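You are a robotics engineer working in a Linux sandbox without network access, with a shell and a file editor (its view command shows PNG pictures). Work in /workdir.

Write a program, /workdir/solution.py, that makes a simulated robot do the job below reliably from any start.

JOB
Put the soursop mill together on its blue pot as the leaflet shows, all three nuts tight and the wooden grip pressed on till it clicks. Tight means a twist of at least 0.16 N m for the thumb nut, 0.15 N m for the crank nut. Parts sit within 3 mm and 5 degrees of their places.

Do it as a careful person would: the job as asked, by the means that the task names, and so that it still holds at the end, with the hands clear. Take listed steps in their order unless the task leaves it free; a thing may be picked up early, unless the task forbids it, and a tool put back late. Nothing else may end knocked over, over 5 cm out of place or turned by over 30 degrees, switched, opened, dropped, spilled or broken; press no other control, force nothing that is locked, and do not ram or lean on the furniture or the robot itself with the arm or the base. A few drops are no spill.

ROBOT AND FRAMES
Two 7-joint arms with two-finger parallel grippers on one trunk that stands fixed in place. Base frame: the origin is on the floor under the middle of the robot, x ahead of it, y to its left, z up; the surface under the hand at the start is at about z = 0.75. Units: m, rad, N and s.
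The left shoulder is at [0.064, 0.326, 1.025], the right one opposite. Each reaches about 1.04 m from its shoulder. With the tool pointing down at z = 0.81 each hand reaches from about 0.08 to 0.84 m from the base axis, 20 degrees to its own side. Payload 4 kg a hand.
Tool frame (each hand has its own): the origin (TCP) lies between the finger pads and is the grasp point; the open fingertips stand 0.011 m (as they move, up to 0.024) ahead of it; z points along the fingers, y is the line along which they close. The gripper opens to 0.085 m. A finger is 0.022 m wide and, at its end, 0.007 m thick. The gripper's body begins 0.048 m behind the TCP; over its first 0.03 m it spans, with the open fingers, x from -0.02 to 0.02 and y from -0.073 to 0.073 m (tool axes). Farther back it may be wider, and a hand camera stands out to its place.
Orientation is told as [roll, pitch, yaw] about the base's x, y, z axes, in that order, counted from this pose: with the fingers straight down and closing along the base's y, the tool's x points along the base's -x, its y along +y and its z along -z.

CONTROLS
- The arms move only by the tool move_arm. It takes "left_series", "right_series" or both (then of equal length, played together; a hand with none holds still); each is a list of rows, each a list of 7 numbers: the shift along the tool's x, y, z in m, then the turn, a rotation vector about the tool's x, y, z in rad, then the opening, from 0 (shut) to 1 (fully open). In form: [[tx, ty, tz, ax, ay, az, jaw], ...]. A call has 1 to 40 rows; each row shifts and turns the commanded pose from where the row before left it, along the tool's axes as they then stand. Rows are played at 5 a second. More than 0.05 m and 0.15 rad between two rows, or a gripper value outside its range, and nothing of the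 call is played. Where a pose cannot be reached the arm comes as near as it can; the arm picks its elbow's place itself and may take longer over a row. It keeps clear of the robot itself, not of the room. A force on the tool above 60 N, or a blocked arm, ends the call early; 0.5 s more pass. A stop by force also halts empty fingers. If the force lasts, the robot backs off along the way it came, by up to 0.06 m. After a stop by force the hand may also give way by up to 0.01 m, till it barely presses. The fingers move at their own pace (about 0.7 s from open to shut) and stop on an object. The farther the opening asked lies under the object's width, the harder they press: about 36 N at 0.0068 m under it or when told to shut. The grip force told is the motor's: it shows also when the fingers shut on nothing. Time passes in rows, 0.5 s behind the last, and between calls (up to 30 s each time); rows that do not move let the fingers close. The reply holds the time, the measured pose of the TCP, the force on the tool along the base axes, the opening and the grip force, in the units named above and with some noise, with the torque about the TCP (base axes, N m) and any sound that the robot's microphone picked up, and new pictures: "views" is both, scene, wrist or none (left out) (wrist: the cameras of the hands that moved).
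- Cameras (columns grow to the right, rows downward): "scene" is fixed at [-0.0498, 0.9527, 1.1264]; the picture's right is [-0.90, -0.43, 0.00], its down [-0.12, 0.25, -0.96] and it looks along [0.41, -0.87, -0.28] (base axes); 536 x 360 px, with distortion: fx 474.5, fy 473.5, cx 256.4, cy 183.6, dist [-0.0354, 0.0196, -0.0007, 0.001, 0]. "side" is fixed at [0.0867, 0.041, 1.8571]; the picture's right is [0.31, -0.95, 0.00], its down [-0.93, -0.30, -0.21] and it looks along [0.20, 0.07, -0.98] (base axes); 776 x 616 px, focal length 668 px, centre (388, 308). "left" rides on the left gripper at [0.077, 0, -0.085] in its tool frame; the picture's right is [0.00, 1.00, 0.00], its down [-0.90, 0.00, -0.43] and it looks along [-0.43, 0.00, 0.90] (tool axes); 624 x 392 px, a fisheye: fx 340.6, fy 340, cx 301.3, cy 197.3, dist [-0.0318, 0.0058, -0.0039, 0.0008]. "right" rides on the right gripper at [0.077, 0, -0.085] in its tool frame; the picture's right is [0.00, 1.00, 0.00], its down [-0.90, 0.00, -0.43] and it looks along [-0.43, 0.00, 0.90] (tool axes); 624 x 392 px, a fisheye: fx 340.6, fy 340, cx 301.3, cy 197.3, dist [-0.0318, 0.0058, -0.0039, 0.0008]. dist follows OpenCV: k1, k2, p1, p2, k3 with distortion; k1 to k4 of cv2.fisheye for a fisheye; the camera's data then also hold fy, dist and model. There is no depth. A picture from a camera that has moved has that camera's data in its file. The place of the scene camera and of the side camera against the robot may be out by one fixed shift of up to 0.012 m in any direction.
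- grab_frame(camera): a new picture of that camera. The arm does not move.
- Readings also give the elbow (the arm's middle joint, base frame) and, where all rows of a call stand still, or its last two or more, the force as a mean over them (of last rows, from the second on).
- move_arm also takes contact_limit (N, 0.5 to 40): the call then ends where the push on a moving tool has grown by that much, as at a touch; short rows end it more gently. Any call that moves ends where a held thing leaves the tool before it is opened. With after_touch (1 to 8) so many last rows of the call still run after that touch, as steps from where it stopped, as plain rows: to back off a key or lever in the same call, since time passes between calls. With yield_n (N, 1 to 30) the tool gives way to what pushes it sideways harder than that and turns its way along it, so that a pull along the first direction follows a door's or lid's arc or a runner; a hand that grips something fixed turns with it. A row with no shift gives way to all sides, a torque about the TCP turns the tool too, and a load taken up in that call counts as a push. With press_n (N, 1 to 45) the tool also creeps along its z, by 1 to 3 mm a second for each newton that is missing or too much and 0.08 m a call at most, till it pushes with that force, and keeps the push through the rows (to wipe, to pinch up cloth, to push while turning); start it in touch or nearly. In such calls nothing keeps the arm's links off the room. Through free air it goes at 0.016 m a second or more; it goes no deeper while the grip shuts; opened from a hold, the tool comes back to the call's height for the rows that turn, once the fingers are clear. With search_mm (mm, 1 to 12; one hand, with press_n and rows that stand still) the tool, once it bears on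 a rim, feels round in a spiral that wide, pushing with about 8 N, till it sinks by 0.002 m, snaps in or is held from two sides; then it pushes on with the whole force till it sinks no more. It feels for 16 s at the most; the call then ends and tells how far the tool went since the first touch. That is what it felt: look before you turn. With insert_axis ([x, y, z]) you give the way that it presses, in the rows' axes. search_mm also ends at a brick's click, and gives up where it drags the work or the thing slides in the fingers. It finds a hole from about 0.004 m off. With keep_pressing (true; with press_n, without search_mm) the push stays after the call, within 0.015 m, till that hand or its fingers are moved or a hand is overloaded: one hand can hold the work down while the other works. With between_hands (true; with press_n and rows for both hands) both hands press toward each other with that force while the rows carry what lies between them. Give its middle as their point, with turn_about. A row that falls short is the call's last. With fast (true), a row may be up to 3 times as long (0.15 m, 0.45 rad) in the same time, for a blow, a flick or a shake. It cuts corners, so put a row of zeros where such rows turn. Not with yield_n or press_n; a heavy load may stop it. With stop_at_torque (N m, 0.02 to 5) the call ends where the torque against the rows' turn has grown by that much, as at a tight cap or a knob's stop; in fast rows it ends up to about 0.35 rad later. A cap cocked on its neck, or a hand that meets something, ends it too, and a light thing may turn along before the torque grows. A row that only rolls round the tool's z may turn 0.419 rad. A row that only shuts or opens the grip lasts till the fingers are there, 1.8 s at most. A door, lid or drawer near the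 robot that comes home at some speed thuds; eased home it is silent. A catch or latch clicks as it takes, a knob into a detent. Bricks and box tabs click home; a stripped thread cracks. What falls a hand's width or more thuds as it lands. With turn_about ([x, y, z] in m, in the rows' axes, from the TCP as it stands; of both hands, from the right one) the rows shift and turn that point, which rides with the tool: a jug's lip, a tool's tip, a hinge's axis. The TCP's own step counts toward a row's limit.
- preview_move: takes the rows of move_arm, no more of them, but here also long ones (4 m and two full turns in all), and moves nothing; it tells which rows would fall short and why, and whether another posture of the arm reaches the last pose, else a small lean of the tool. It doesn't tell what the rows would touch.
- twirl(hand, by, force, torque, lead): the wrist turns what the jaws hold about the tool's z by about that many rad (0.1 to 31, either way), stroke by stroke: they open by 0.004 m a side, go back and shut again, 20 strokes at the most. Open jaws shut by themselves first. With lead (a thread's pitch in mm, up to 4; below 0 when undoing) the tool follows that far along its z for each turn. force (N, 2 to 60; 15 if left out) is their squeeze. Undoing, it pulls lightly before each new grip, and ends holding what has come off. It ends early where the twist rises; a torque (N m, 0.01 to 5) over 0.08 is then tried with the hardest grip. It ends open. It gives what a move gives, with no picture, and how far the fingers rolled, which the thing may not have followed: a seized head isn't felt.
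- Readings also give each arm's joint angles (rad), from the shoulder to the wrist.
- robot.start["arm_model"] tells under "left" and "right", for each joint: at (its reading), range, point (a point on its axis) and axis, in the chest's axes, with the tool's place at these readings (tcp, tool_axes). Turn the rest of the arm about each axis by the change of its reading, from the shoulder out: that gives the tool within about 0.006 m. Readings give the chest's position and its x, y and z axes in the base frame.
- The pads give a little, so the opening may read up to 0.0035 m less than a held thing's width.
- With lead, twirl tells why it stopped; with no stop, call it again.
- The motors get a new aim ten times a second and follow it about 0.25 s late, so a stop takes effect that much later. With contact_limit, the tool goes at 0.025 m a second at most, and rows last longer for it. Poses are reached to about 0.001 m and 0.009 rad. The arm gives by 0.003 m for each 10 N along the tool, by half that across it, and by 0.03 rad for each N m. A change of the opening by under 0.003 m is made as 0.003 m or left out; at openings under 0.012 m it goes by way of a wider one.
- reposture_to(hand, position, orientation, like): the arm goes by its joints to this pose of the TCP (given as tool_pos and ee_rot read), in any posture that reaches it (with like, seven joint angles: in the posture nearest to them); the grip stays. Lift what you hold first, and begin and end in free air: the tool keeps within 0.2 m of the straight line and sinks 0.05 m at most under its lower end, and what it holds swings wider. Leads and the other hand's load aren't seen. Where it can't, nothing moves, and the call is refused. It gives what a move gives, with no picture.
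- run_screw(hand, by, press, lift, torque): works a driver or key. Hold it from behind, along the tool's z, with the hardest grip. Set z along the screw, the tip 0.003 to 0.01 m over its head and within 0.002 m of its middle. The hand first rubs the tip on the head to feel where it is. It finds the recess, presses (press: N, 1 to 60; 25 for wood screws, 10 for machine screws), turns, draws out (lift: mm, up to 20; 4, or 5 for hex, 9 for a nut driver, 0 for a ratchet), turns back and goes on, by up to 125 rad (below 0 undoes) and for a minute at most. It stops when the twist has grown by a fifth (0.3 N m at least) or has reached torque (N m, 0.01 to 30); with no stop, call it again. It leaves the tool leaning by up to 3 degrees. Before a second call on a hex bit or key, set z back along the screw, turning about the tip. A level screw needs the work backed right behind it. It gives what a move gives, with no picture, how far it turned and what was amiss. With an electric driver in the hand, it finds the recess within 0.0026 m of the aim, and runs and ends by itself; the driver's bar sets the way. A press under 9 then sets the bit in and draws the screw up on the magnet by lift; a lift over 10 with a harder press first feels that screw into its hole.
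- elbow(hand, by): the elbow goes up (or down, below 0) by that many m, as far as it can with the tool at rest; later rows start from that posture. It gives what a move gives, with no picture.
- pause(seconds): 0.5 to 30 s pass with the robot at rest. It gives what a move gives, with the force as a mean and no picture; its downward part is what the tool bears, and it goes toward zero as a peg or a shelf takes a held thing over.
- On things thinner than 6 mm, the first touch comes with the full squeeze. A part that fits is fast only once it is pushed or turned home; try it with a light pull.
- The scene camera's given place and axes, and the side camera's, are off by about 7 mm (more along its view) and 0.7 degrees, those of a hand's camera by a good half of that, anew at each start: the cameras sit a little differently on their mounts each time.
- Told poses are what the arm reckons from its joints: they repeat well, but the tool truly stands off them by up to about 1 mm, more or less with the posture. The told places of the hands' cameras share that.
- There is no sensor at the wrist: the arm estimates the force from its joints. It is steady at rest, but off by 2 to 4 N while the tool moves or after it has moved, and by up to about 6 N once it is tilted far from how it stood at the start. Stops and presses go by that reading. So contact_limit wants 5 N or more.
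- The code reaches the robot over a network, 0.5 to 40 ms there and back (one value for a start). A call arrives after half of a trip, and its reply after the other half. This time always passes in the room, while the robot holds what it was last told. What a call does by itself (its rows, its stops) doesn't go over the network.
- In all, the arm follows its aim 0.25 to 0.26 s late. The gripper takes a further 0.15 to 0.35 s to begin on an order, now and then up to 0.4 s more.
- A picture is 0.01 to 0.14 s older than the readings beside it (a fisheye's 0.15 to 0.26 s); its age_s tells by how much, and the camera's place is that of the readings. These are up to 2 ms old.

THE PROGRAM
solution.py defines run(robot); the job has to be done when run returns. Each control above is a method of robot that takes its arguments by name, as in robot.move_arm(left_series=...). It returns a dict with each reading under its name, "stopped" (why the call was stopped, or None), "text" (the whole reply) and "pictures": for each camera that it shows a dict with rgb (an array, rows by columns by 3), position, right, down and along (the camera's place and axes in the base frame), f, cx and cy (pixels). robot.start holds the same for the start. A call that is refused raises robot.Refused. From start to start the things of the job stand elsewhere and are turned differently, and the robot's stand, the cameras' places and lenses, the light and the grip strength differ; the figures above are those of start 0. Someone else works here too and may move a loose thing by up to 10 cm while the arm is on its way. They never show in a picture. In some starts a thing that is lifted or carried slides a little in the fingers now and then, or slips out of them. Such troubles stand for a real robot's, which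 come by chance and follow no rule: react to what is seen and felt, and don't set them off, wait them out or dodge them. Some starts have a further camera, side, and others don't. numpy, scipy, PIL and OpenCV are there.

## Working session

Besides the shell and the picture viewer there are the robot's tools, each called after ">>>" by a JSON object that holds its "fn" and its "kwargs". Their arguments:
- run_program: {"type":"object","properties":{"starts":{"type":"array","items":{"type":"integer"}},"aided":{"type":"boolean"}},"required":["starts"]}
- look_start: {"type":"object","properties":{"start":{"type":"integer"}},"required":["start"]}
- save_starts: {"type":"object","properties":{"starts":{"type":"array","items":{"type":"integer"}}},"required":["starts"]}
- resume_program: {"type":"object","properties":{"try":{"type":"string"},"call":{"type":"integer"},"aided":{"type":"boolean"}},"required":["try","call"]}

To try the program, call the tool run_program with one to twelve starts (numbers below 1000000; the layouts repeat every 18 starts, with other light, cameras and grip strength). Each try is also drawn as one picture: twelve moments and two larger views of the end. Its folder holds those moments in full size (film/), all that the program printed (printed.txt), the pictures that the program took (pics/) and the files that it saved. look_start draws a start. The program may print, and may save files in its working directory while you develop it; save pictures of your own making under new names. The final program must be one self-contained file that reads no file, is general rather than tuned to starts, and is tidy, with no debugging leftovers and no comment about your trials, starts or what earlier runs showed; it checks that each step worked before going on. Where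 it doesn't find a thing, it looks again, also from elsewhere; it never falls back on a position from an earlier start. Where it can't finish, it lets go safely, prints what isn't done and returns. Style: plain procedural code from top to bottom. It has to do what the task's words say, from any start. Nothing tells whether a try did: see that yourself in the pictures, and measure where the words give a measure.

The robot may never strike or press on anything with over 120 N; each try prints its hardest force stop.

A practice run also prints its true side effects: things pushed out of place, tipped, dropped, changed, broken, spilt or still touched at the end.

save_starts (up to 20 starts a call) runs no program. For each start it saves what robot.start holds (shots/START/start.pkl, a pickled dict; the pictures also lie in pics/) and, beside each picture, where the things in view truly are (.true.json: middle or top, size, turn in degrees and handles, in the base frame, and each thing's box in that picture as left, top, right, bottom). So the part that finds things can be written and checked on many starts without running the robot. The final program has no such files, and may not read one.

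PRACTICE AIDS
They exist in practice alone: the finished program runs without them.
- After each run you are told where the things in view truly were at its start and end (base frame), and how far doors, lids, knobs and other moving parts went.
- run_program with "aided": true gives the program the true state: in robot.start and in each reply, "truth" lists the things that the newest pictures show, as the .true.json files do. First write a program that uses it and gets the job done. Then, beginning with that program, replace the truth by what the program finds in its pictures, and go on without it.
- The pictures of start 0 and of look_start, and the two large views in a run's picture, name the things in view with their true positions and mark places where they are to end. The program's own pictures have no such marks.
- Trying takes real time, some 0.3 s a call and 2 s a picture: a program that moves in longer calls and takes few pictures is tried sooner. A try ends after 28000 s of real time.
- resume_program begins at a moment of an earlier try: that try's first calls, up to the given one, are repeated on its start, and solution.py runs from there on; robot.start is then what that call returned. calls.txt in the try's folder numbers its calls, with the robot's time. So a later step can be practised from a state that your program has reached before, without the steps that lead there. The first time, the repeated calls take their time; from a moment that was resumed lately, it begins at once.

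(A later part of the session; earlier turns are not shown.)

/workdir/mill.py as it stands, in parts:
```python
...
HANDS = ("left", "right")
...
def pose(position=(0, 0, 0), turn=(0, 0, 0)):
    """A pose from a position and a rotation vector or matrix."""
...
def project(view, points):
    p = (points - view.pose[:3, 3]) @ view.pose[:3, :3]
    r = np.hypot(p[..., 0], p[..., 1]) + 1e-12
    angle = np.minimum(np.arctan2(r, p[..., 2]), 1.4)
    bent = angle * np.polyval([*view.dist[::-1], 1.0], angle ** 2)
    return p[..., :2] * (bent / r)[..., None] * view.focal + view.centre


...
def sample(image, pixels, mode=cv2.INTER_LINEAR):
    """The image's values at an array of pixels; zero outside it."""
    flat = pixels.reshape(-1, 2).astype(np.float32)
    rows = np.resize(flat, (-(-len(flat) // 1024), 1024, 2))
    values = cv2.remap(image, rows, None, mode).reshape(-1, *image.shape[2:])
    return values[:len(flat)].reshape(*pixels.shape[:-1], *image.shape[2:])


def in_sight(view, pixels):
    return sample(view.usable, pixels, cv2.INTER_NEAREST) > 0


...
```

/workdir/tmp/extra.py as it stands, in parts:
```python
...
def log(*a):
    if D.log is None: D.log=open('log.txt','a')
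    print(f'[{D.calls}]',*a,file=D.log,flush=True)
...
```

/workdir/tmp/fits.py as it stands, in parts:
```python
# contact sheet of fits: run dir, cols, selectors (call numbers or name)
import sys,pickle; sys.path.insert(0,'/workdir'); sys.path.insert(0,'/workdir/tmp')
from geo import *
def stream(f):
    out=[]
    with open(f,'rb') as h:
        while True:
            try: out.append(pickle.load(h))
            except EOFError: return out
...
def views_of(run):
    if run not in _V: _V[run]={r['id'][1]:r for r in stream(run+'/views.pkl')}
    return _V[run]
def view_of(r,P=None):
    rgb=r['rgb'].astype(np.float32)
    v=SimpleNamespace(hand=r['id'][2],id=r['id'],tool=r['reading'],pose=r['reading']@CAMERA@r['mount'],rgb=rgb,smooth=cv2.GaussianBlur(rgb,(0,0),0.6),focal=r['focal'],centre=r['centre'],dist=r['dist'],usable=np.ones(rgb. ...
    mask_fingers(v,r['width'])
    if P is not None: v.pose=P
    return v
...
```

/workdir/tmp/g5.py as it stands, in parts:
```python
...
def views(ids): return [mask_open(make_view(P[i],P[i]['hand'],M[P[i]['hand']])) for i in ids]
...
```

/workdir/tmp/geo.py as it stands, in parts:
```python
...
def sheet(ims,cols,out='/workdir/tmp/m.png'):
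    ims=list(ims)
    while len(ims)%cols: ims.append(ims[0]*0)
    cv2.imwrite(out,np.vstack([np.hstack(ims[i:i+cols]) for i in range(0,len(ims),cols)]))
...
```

>>> {"fn": "run_program", "kwargs": {"starts": [29,30,31,32,33,34,35], "aided": true}}

```text
start 29: the program ran to its end; ended at 264 s after 137 calls; force stops 0; side effects: none; picture: runs/015_start29/film.png
truly, at the start (base frame, m): enamel catch pot middle [0.458, 0.059, 0.785], turned -71.0 degrees; mill hopper middle [0.55, 0.39, 0.799], turned -102.0 degrees; sieve disc middle [0.383, 0.291, 0.768], turned -88.0 degrees; red paddle rotor middle [0.59, -0.398, 0.808], turned 4.0 degrees; coil spring middle [0.419, -0.12, 0.761], turned 46.0 degrees; brass bush middle [0.467, -0.272, 0.763], turned -137.0 degrees; bridge bar middle [0.398, -0.278, 0.771], turned -88.0 degrees; crank arm middle [0.338, -0.201, 0.768], turned -91.0 degrees; thumb nut middle [0.401, 0.477, 0.766], turned 169.0 degrees; thumb nut middle [0.64, 0.22, 0.761], turned -111.0 degrees; crank nut middle [0.63, -0.283, 0.767], turned 107.0 degrees; wooden crank grip middle [0.481, -0.204, 0.771], turned -115.0 degrees; soursop mill parts board middle [0.508, -0.274, 0.764], turned -88.0 degrees; soursop mill parts board middle [0.475, 0.354, 0.754], turned -88.0 degrees; soursop mill leaflet middle [0.773, 0.107, 0.883], turned -91.0 degrees
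truly, at the end (base frame, m): enamel catch pot middle [0.458, 0.059, 0.785], turned -71.0 degrees; mill hopper middle [0.55, 0.39, 0.799], turned -102.0 degrees; sieve disc middle [0.383, 0.291, 0.768], turned -88.0 degrees; red paddle rotor middle [0.59, -0.398, 0.808], turned 4.0 degrees; coil spring middle [0.419, -0.12, 0.761], turned 46.0 degrees; brass bush middle [0.467, -0.272, 0.763], turned -137.0 degrees; bridge bar middle [0.398, -0.278, 0.771], turned -88.0 degrees; crank arm middle [0.338, -0.201, 0.768], turned -91.0 degrees; thumb nut middle [0.401, 0.477, 0.766], turned 169.0 degrees; thumb nut middle [0.64, 0.22, 0.761], turned -111.0 degrees; crank nut middle [0.63, -0.283, 0.767], turned 107.0 degrees; wooden crank grip middle [0.481, -0.204, 0.771], turned -115.0 degrees; soursop mill parts board middle [0.508, -0.274, 0.764], turned -88.0 degrees; soursop mill parts board middle [0.475, 0.354, 0.754], turned -88.0 degrees

start 30: the program ran to its end; ended at 264 s after 134 calls; force stops 0; side effects: none; picture: runs/015_start30/film.png
truly, at the start (base frame, m): enamel catch pot middle [0.397, 0.047, 0.785], turned 156.0 degrees; mill hopper middle [0.516, 0.377, 0.799], turned -73.0 degrees; sieve disc middle [0.302, 0.259, 0.768], turned 43.0 degrees; red paddle rotor middle [0.44, -0.382, 0.805], turned -107.0 degrees; coil spring middle [0.441, -0.271, 0.769], turned 135.0 degrees; brass bush middle [0.27, -0.175, 0.763], turned -67.0 degrees; bridge bar middle [0.319, -0.253, 0.771], turned -85.0 degrees; crank arm middle [0.42, -0.168, 0.773], turned 101.0 degrees; thumb nut middle [0.316, 0.475, 0.766], turned 16.0 degrees; thumb nut middle [0.337, 0.421, 0.766], turned -145.0 degrees; crank nut middle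 [0.277, -0.11, 0.762], turned 56.0 degrees; wooden crank grip middle [0.539, -0.274, 0.771], turned 128.0 degrees; soursop mill parts board middle [0.428, -0.242, 0.764], turned -85.0 degrees; soursop mill leaflet middle [0.736, 0.021, 0.883], turned -88.0 degrees; soursop mill parts board middle [0.439, 0.35, 0.754], turned -88.0 degrees
truly, at the end (base frame, m): enamel catch pot middle [0.397, 0.047, 0.785], turned 156.0 degrees; mill hopper middle [0.516, 0.377, 0.799], turned -73.0 degrees; sieve disc middle [0.302, 0.259, 0.768], turned 43.0 degrees; red paddle rotor middle [0.44, -0.382, 0.805], turned -107.0 degrees; coil spring middle [0.441, -0.271, 0.769], turned 135.0 degrees; brass bush middle [0.27, -0.175, 0.763], turned -67.0 degrees; bridge bar middle [0.319, -0.253, 0.771], turned -85.0 degrees; crank arm middle [0.42, -0.168, 0.773], turned 101.0 degrees; thumb nut middle [0.316, 0.475, 0.766], turned 16.0 degrees; thumb nut middle [0.337, 0.421, 0.766], turned -145.0 degrees; crank nut middle [0.277, -0.11, 0.762], turned 56.0 degrees; wooden crank grip middle [0.539, -0.274, 0.771], turned 128.0 degrees; soursop mill parts board middle [0.428, -0.242, 0.764], turned -85.0 degrees; soursop mill parts board middle [0.439, 0.35, 0.754], turned -88.0 degrees

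start 31: the program ran to its end; ended at 277 s after 141 calls; force stops 0; side effects: none; picture: runs/015_start31/film.png
truly, at the start (base frame, m): enamel catch pot middle [0.405, 0.134, 0.785], turned -16.0 degrees; mill hopper middle [0.531, 0.505, 0.799], turned 175.0 degrees; sieve disc middle [0.353, 0.37, 0.768], turned -87.0 degrees; red paddle rotor middle [0.489, -0.228, 0.809], turned 5.0 degrees; coil spring middle [0.465, -0.356, 0.761], turned 50.0 degrees; brass bush middle [0.532, -0.101, 0.763], turned -175.0 degrees; bridge bar middle [0.321, -0.191, 0.771], turned -87.0 degrees; crank arm middle [0.572, -0.046, 0.773], turned 63.0 degrees; thumb nut middle [0.299, 0.456, 0.766], turned 77.0 degrees; thumb nut middle [0.376, 0.529, 0.766], turned -162.0 degrees; crank nut middle [0.557, -0.148, 0.767], turned -178.0 degrees; wooden crank grip middle [0.371, -0.177, 0.771], turned -66.0 degrees; soursop mill parts board middle [0.446, 0.434, 0.754], turned -87.0 degrees; soursop mill parts board middle [0.431, -0.185, 0.764], turned -87.0 degrees; soursop mill leaflet middle [0.72, 0.091, 0.883], turned -90.0 degrees
truly, at the end (base frame, m): enamel catch pot middle [0.405, 0.134, 0.785], turned -16.0 degrees; mill hopper middle [0.531, 0.505, 0.799], turned 175.0 degrees; sieve disc middle [0.353, 0.37, 0.768], turned -87.0 degrees; red paddle rotor middle [0.489, -0.228, 0.809], turned 5.0 degrees; coil spring middle [0.465, -0.356, 0.761], turned 50.0 degrees; brass bush middle [0.532, -0.101, 0.763], turned -175.0 degrees; bridge bar middle [0.321, -0.191, 0.771], turned -87.0 degrees; crank arm middle [0.572, -0.046, 0.773], turned 63.0 degrees; thumb nut middle [0.299, 0.456, 0.766], turned 77.0 degrees; thumb nut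 middle [0.376, 0.529, 0.766], turned -162.0 degrees; crank nut middle [0.557, -0.148, 0.767], turned -178.0 degrees; wooden crank grip middle [0.371, -0.177, 0.771], turned -66.0 degrees; soursop mill parts board middle [0.446, 0.434, 0.754], turned -87.0 degrees; soursop mill parts board middle [0.431, -0.185, 0.764], turned -87.0 degrees

start 32: the program ran to its end; ended at 265 s after 134 calls; force stops 0; side effects: none; picture: runs/015_start32/film.png
truly, at the start (base frame, m): enamel catch pot middle [0.496, 0.053, 0.785], turned -63.0 degrees; mill hopper middle [0.551, 0.284, 0.799], turned 165.0 degrees; sieve disc middle [0.335, 0.28, 0.768], turned 154.0 degrees; red paddle rotor middle [0.528, -0.403, 0.809], turned 127.0 degrees; coil spring middle [0.344, -0.347, 0.769], turned -169.0 degrees; brass bush middle [0.428, -0.347, 0.763], turned -79.0 degrees; bridge bar middle [0.382, -0.293, 0.771], turned -85.0 degrees; crank arm middle [0.622, -0.254, 0.773], turned -172.0 degrees; thumb nut middle [0.4, 0.471, 0.766], turned -63.0 degrees; thumb nut middle [0.314, 0.442, 0.761], turned -116.0 degrees; crank nut middle [0.577, -0.156, 0.767], turned 167.0 degrees; wooden crank grip middle [0.628, -0.335, 0.771], turned 153.0 degrees; soursop mill parts board middle [0.492, -0.284, 0.764], turned -85.0 degrees; soursop mill parts board middle [0.478, 0.357, 0.754], turned -90.0 degrees; soursop mill leaflet middle [0.801, 0.012, 0.883], turned -94.0 degrees
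truly, at the end (base frame, m): enamel catch pot middle [0.496, 0.053, 0.785], turned -63.0 degrees; mill hopper middle [0.551, 0.284, 0.799], turned 165.0 degrees; sieve disc middle [0.335, 0.28, 0.768], turned 154.0 degrees; red paddle rotor middle [0.528, -0.403, 0.809], turned 127.0 degrees; coil spring middle [0.344, -0.347, 0.769], turned -169.0 degrees; brass bush middle [0.428, -0.347, 0.763], turned -79.0 degrees; bridge bar middle [0.382, -0.293, 0.771], turned -85.0 degrees; crank arm middle [0.622, -0.254, 0.773], turned -172.0 degrees; thumb nut middle [0.4, 0.471, 0.766], turned -63.0 degrees; thumb nut middle [0.314, 0.442, 0.761], turned -116.0 degrees; crank nut middle [0.577, -0.156, 0.767], turned 167.0 degrees; wooden crank grip middle [0.628, -0.335, 0.771], turned 153.0 degrees; soursop mill parts board middle [0.492, -0.284, 0.764], turned -85.0 degrees; soursop mill parts board middle [0.478, 0.357, 0.754], turned -90.0 degrees

start 33: the program ran to its end; ended at 249 s after 129 calls; force stops 0; side effects: none; picture: runs/015_start33/film.png
truly, at the start (base frame, m): enamel catch pot middle [0.567, -0.018, 0.785], turned -180.0 degrees; mill hopper middle [0.516, 0.365, 0.799], turned -103.0 degrees; sieve disc middle [0.373, 0.101, 0.767], turned 110.0 degrees; red paddle rotor middle [0.634, -0.455, 0.8], turned 82.0 degrees; coil spring middle [0.459, -0.246, 0.758], turned -180.0 degrees; brass bush middle [0.607, -0.262, 0.76], turned 142.0 degrees; bridge bar middle [0.342, -0.397, 0.771], turned -89.0 degrees; crank arm middle [0.598, -0.296, 0.773], turned 29.0 degrees; thumb nut middle [0.375, 0.368, 0.766], turned -144.0 degrees; thumb nut middle [0.356, 0.318, 0.766], turned 79.0 degrees; crank nut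 middle [0.478, -0.389, 0.767], turned 98.0 degrees; wooden crank grip middle [0.426, -0.475, 0.771], turned -61.0 degrees; soursop mill parts board middle [0.452, -0.396, 0.764], turned -89.0 degrees; soursop mill leaflet middle [0.793, -0.039, 0.883], turned -90.0 degrees; soursop mill parts board middle [0.509, 0.251, 0.754], turned -86.0 degrees
truly, at the end (base frame, m): enamel catch pot middle [0.567, -0.018, 0.785], turned -180.0 degrees; mill hopper middle [0.516, 0.365, 0.799], turned -103.0 degrees; sieve disc middle [0.373, 0.101, 0.767], turned 110.0 degrees; red paddle rotor middle [0.634, -0.455, 0.8], turned 82.0 degrees; coil spring middle [0.459, -0.246, 0.758], turned -180.0 degrees; brass bush middle [0.607, -0.262, 0.76], turned 142.0 degrees; bridge bar middle [0.342, -0.397, 0.771], turned -89.0 degrees; crank arm middle [0.598, -0.296, 0.773], turned 29.0 degrees; thumb nut middle [0.375, 0.368, 0.766], turned -144.0 degrees; thumb nut middle [0.356, 0.318, 0.766], turned 79.0 degrees; crank nut middle [0.478, -0.389, 0.767], turned 98.0 degrees; wooden crank grip middle [0.426, -0.475, 0.771], turned -61.0 degrees; soursop mill parts board middle [0.452, -0.396, 0.764], turned -89.0 degrees; soursop mill parts board middle [0.509, 0.251, 0.754], turned -86.0 degrees; narrow steel tray middle [0.51, 0.783, 0.761], turned -90.0 degrees

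start 34: the program ran to its end; ended at 253 s after 131 calls; force stops 0; side effects: none; picture: runs/015_start34/film.png
truly, at the start (base frame, m): enamel catch pot middle [0.588, 0.017, 0.785], turned -126.0 degrees; mill hopper middle [0.654, 0.338, 0.799], turned -36.0 degrees; sieve disc middle [0.43, 0.227, 0.768], turned -90.0 degrees; red paddle rotor middle [0.672, -0.454, 0.809], turned -62.0 degrees; coil spring middle [0.466, -0.292, 0.769], turned -62.0 degrees; brass bush middle [0.401, -0.168, 0.755], turned -118.0 degrees; bridge bar middle [0.419, -0.328, 0.771], turned -91.0 degrees; crank arm middle [0.343, -0.398, 0.76], turned -90.0 degrees; thumb nut middle [0.419, 0.431, 0.761], turned 33.0 degrees; thumb nut middle [0.402, 0.322, 0.766], turned 57.0 degrees; crank nut middle [0.527, -0.242, 0.767], turned -110.0 degrees; wooden crank grip middle [0.633, -0.246, 0.771], turned 100.0 degrees; soursop mill parts board middle [0.525, 0.287, 0.754], turned -90.0 degrees; soursop mill parts board middle [0.529, -0.33, 0.764], turned -91.0 degrees
truly, at the end (base frame, m): enamel catch pot middle [0.588, 0.017, 0.785], turned -126.0 degrees; mill hopper middle [0.654, 0.338, 0.799], turned -36.0 degrees; sieve disc middle [0.43, 0.227, 0.768], turned -90.0 degrees; red paddle rotor middle [0.672, -0.454, 0.809], turned -62.0 degrees; coil spring middle [0.466, -0.292, 0.769], turned -62.0 degrees; brass bush middle [0.401, -0.168, 0.755], turned -118.0 degrees; bridge bar middle [0.419, -0.328, 0.771], turned -91.0 degrees; crank arm middle [0.343, -0.398, 0.76], turned -90.0 degrees; thumb nut middle [0.419, 0.431, 0.761], turned 33.0 degrees; thumb nut middle [0.402, 0.322, 0.766], turned 57.0 degrees; crank nut middle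 [0.527, -0.242, 0.767], turned -110.0 degrees; wooden crank grip middle [0.633, -0.246, 0.771], turned 100.0 degrees; soursop mill parts board middle [0.529, -0.33, 0.764], turned -91.0 degrees; soursop mill parts board middle [0.525, 0.287, 0.754], turned -90.0 degrees

start 35: the program ran to its end; ended at 263 s after 137 calls; force stops 0; side effects: none; picture: runs/015_start35/film.png
truly, at the start (base frame, m): enamel catch pot middle [0.638, 0.036, 0.785], turned 10.0 degrees; mill hopper middle [0.665, 0.459, 0.799], turned -27.0 degrees; sieve disc middle [0.443, 0.245, 0.768], turned 130.0 degrees; red paddle rotor middle [0.72, -0.296, 0.809], turned -174.0 degrees; coil spring middle [0.586, -0.294, 0.769], turned 4.0 degrees; brass bush middle [0.647, -0.241, 0.763], turned -169.0 degrees; bridge bar middle [0.48, -0.303, 0.771], turned -81.0 degrees; crank arm middle [0.591, -0.203, 0.776], turned 31.0 degrees; thumb nut middle [0.496, 0.47, 0.766], turned 45.0 degrees; thumb nut middle [0.504, 0.419, 0.766], turned 69.0 degrees; crank nut middle [0.711, -0.179, 0.767], turned -19.0 degrees; wooden crank grip middle [0.61, -0.353, 0.771], turned -171.0 degrees; soursop mill parts board middle [0.589, -0.286, 0.764], turned -81.0 degrees; soursop mill parts board middle [0.584, 0.352, 0.754], turned -86.0 degrees
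truly, at the end (base frame, m): enamel catch pot middle [0.638, 0.036, 0.785], turned 10.0 degrees; mill hopper middle [0.665, 0.459, 0.799], turned -27.0 degrees; sieve disc middle [0.443, 0.245, 0.768], turned 130.0 degrees; red paddle rotor middle [0.72, -0.296, 0.809], turned -174.0 degrees; coil spring middle [0.586, -0.294, 0.769], turned 4.0 degrees; brass bush middle [0.647, -0.241, 0.763], turned -169.0 degrees; bridge bar middle [0.48, -0.303, 0.771], turned -81.0 degrees; crank arm middle [0.591, -0.203, 0.776], turned 31.0 degrees; thumb nut middle [0.496, 0.47, 0.766], turned 45.0 degrees; thumb nut middle [0.504, 0.419, 0.766], turned 69.0 degrees; crank nut middle [0.711, -0.179, 0.767], turned -19.0 degrees; wooden crank grip middle [0.61, -0.353, 0.771], turned -171.0 degrees; soursop mill parts board middle [0.589, -0.286, 0.764], turned -81.0 degrees; soursop mill parts board middle [0.584, 0.352, 0.754], turned -86.0 degrees
```

```bash
cd /workdir
cat > tmp/data.py <<'E'
import sys; sys.path.insert(0,'/workdir/tmp')
from fits import *
RUNS={int(r.split('start')[1]):r for r in glob.glob('/workdir/runs/01[345]_start*')}
NAMES={'enamel catch pot':'pot','mill hopper':'hopper','sieve disc':'sieve','red paddle rotor':'rotor','coil spring':'spring','brass bush':'bush','bridge bar':'bar','crank arm':'crank','crank nut':'crank nut','wooden crank grip':'grip','thumb nut':'thumb nut','soursop mill leaflet':'leaflet','soursop mill parts board':'board'}
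def load(s,calibrated=True):
    run=RUNS[s]; st=pickle.load(open(run+'/cp_end.pkl','rb'))[1]; recs=stream(run+'/views.pkl')
    out=SimpleNamespace(state=st,survey={'left':[],'right':[]},cal={'left':[],'right':[]},close=[],truth=pickle.load(open(run+'/truth0.pkl','rb')))
    lines=[l for l in open(run+'/log.txt')]
    surv={int(l[1:l.index(']')]) for l in lines if '] survey' in l}
    close={int(l[1:l.index(']')]):l.split('close ')[1].rsplit(' ',1)[0] for l in lines if '] close' in l and 'True' in l}
    for r in recs:
        h=r['id'][2]; r['mount']=st['mount'][h] if calibrated else np.eye(4); v=view_of(r); v.n=r['id'][1]
        if v.n in surv: out.survey[h].append(v)
        elif v.n in close: v.of=NAMES[close[v.n]]; out.close.append(v)
        else: out.cal[h].append(v)
    return out
def bgr(v,s=1,g=1): return cv2.resize(np.clip(255*(v.rgb/255)**g,0,255).astype(np.uint8)[::-1,::-1,::-1],None,fx=s,fy=s,interpolation=cv2.INTER_AREA if s<1 else cv2.INTER_CUBIC)
E
python3 - <<'E'
import sys; sys.path.insert(0,'/workdir/tmp')
from data import *
d=load(26)
sheet([bgr(v) for h in ('right','left') for v in d.survey[h]][:9],3)
E
```

```text
(no output)
```

View /workdir/tmp/m.png

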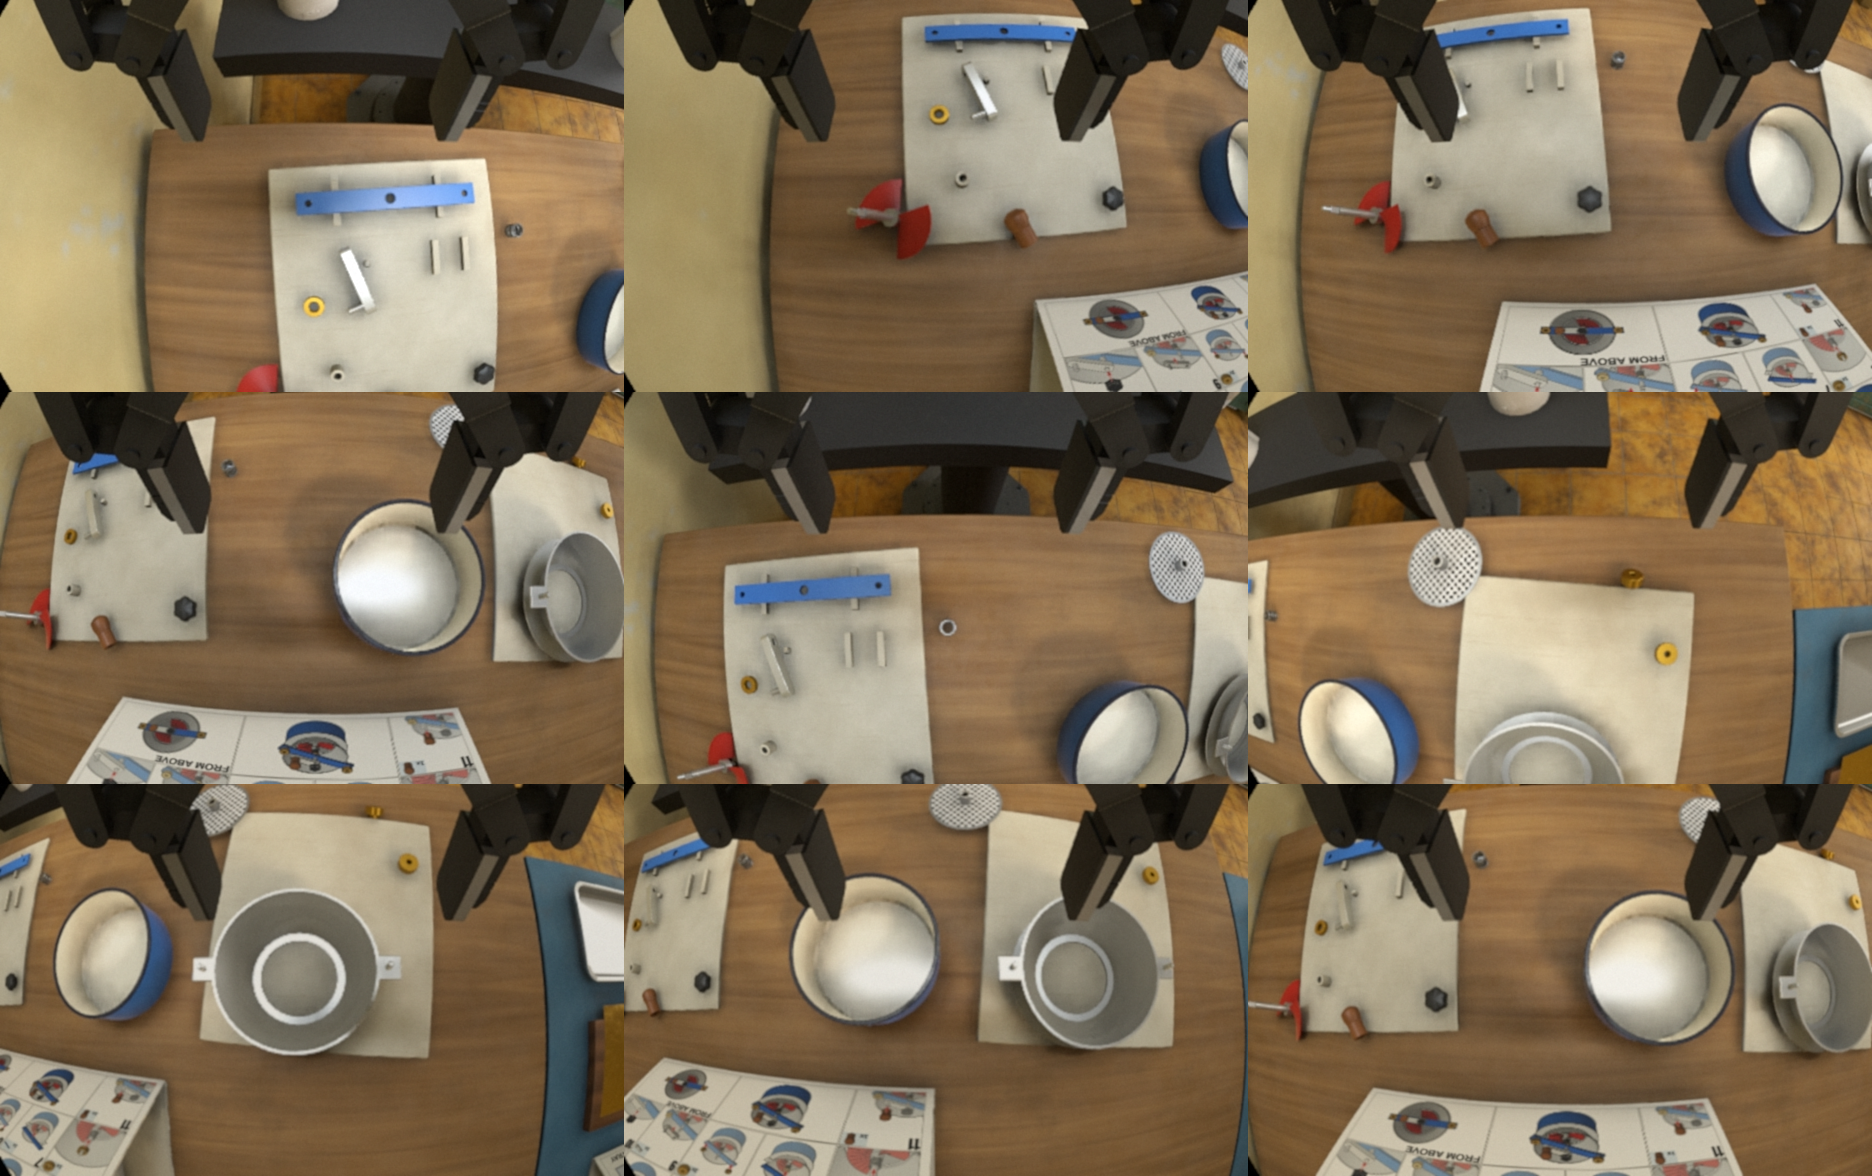

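```bash
cd /workdir && cat > tmp/o1.py <<'E'
from data import *
def ortho(v,z=0.765,step=0.002,x=(0.15,0.85),y=(-0.75,0.72)):
    X,Y=np.meshgrid(np.arange(*x,step),np.arange(*y,step),indexing='ij'); P=np.stack([X,Y,X*0+z],-1)
    px=project(v,P); d=P-v.pose[:3,3]; w=in_sight(v,px)*(np.abs(d[...,2])/np.linalg.norm(d,axis=-1))**1/np.linalg.norm(d,axis=-1)
    return sample(v.rgb,px),w
ims=[]
for s in map(int,sys.argv[1:]):
    d=load(s); O=[ortho(v) for h in HANDS for v in d.survey[h]]; W=np.array([o[1] for o in O]); I=np.array([o[0] for o in O])
    im=np.take_along_axis(I,W.argmax(0)[None,...,None],0)[0].astype(np.uint8)[::-1,::-1,::-1].copy(); cv2.putText(im,str(s),(3,14),0,0.5,(0,255,255),1); ims.append(im)
sheet(ims,2)
E
cd tmp && python3 o1.py 18 19 20 21 22 23 24 25 
```

```text
(no output)
```

View /workdir/tmp/m.png

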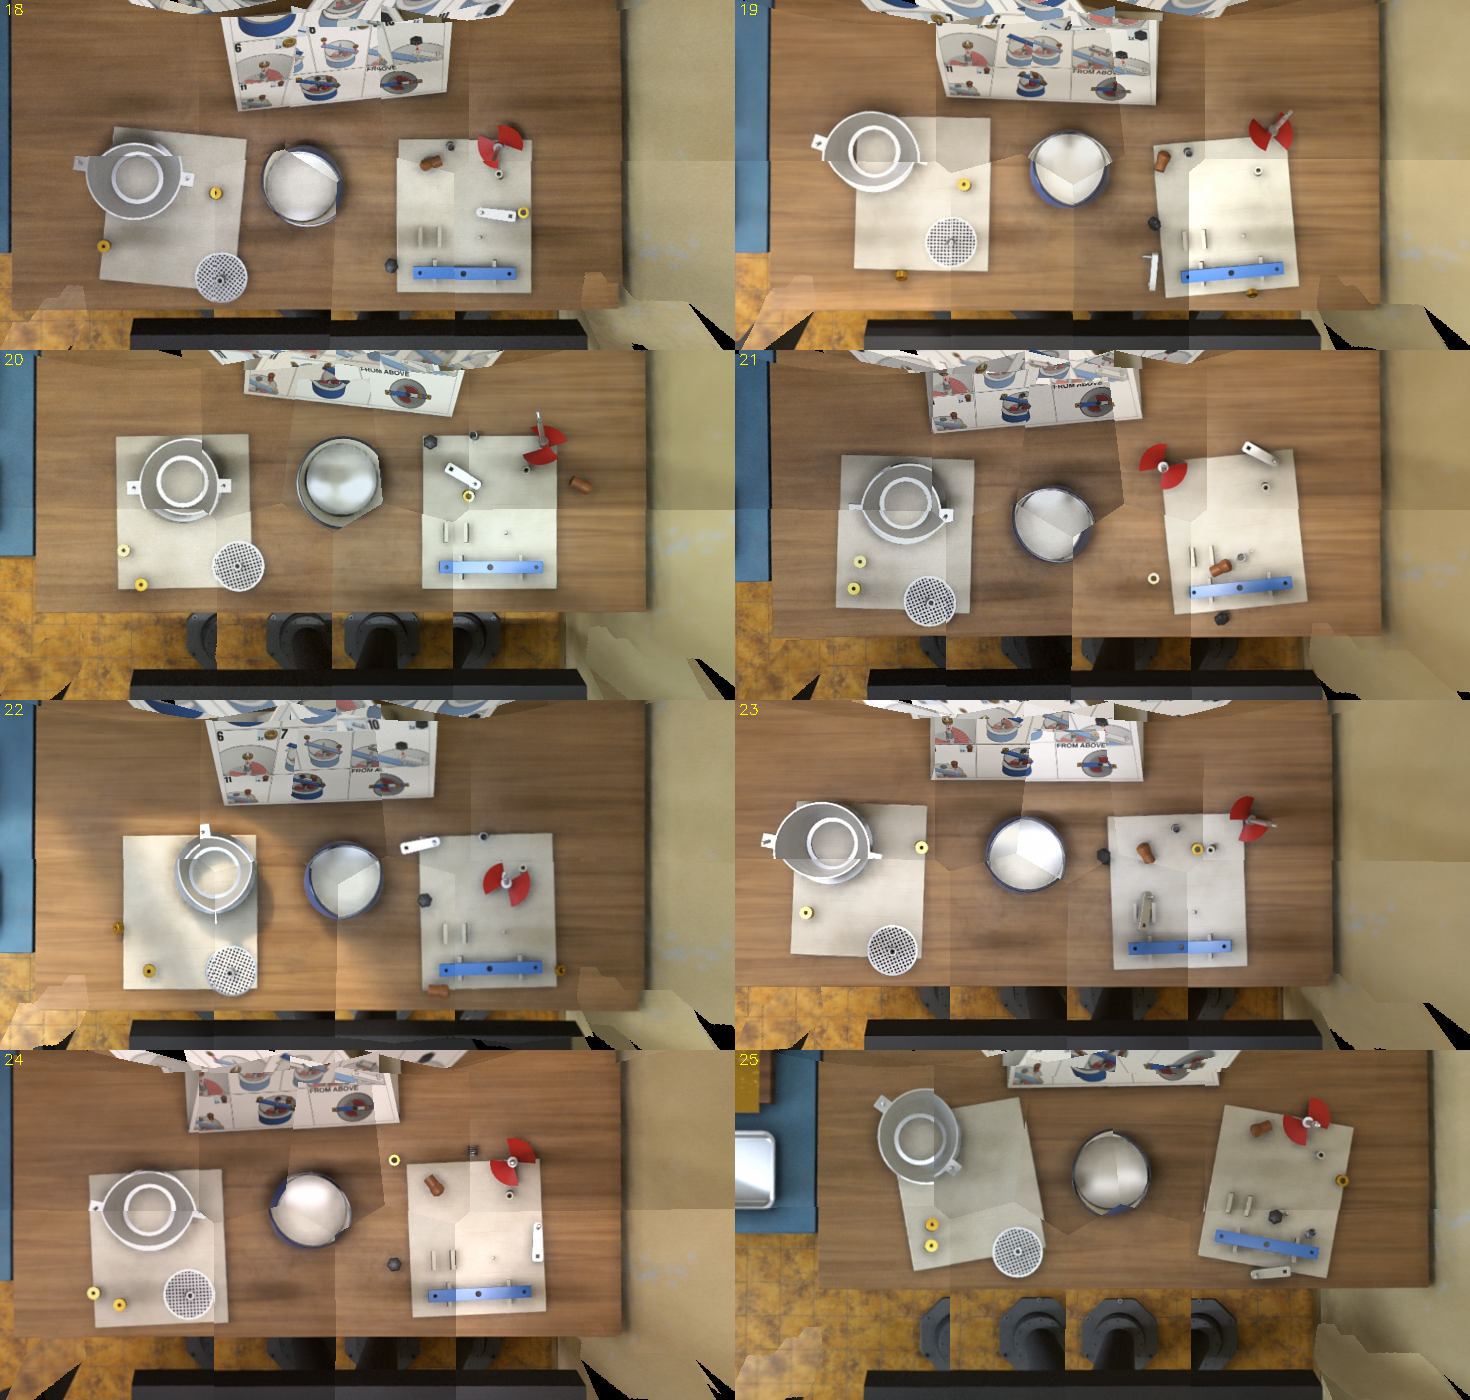

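```bash
cd /workdir/tmp && python3 o1.py 26 27 28 29 30 31 32 33 34 35
```

```text
(no output)
```

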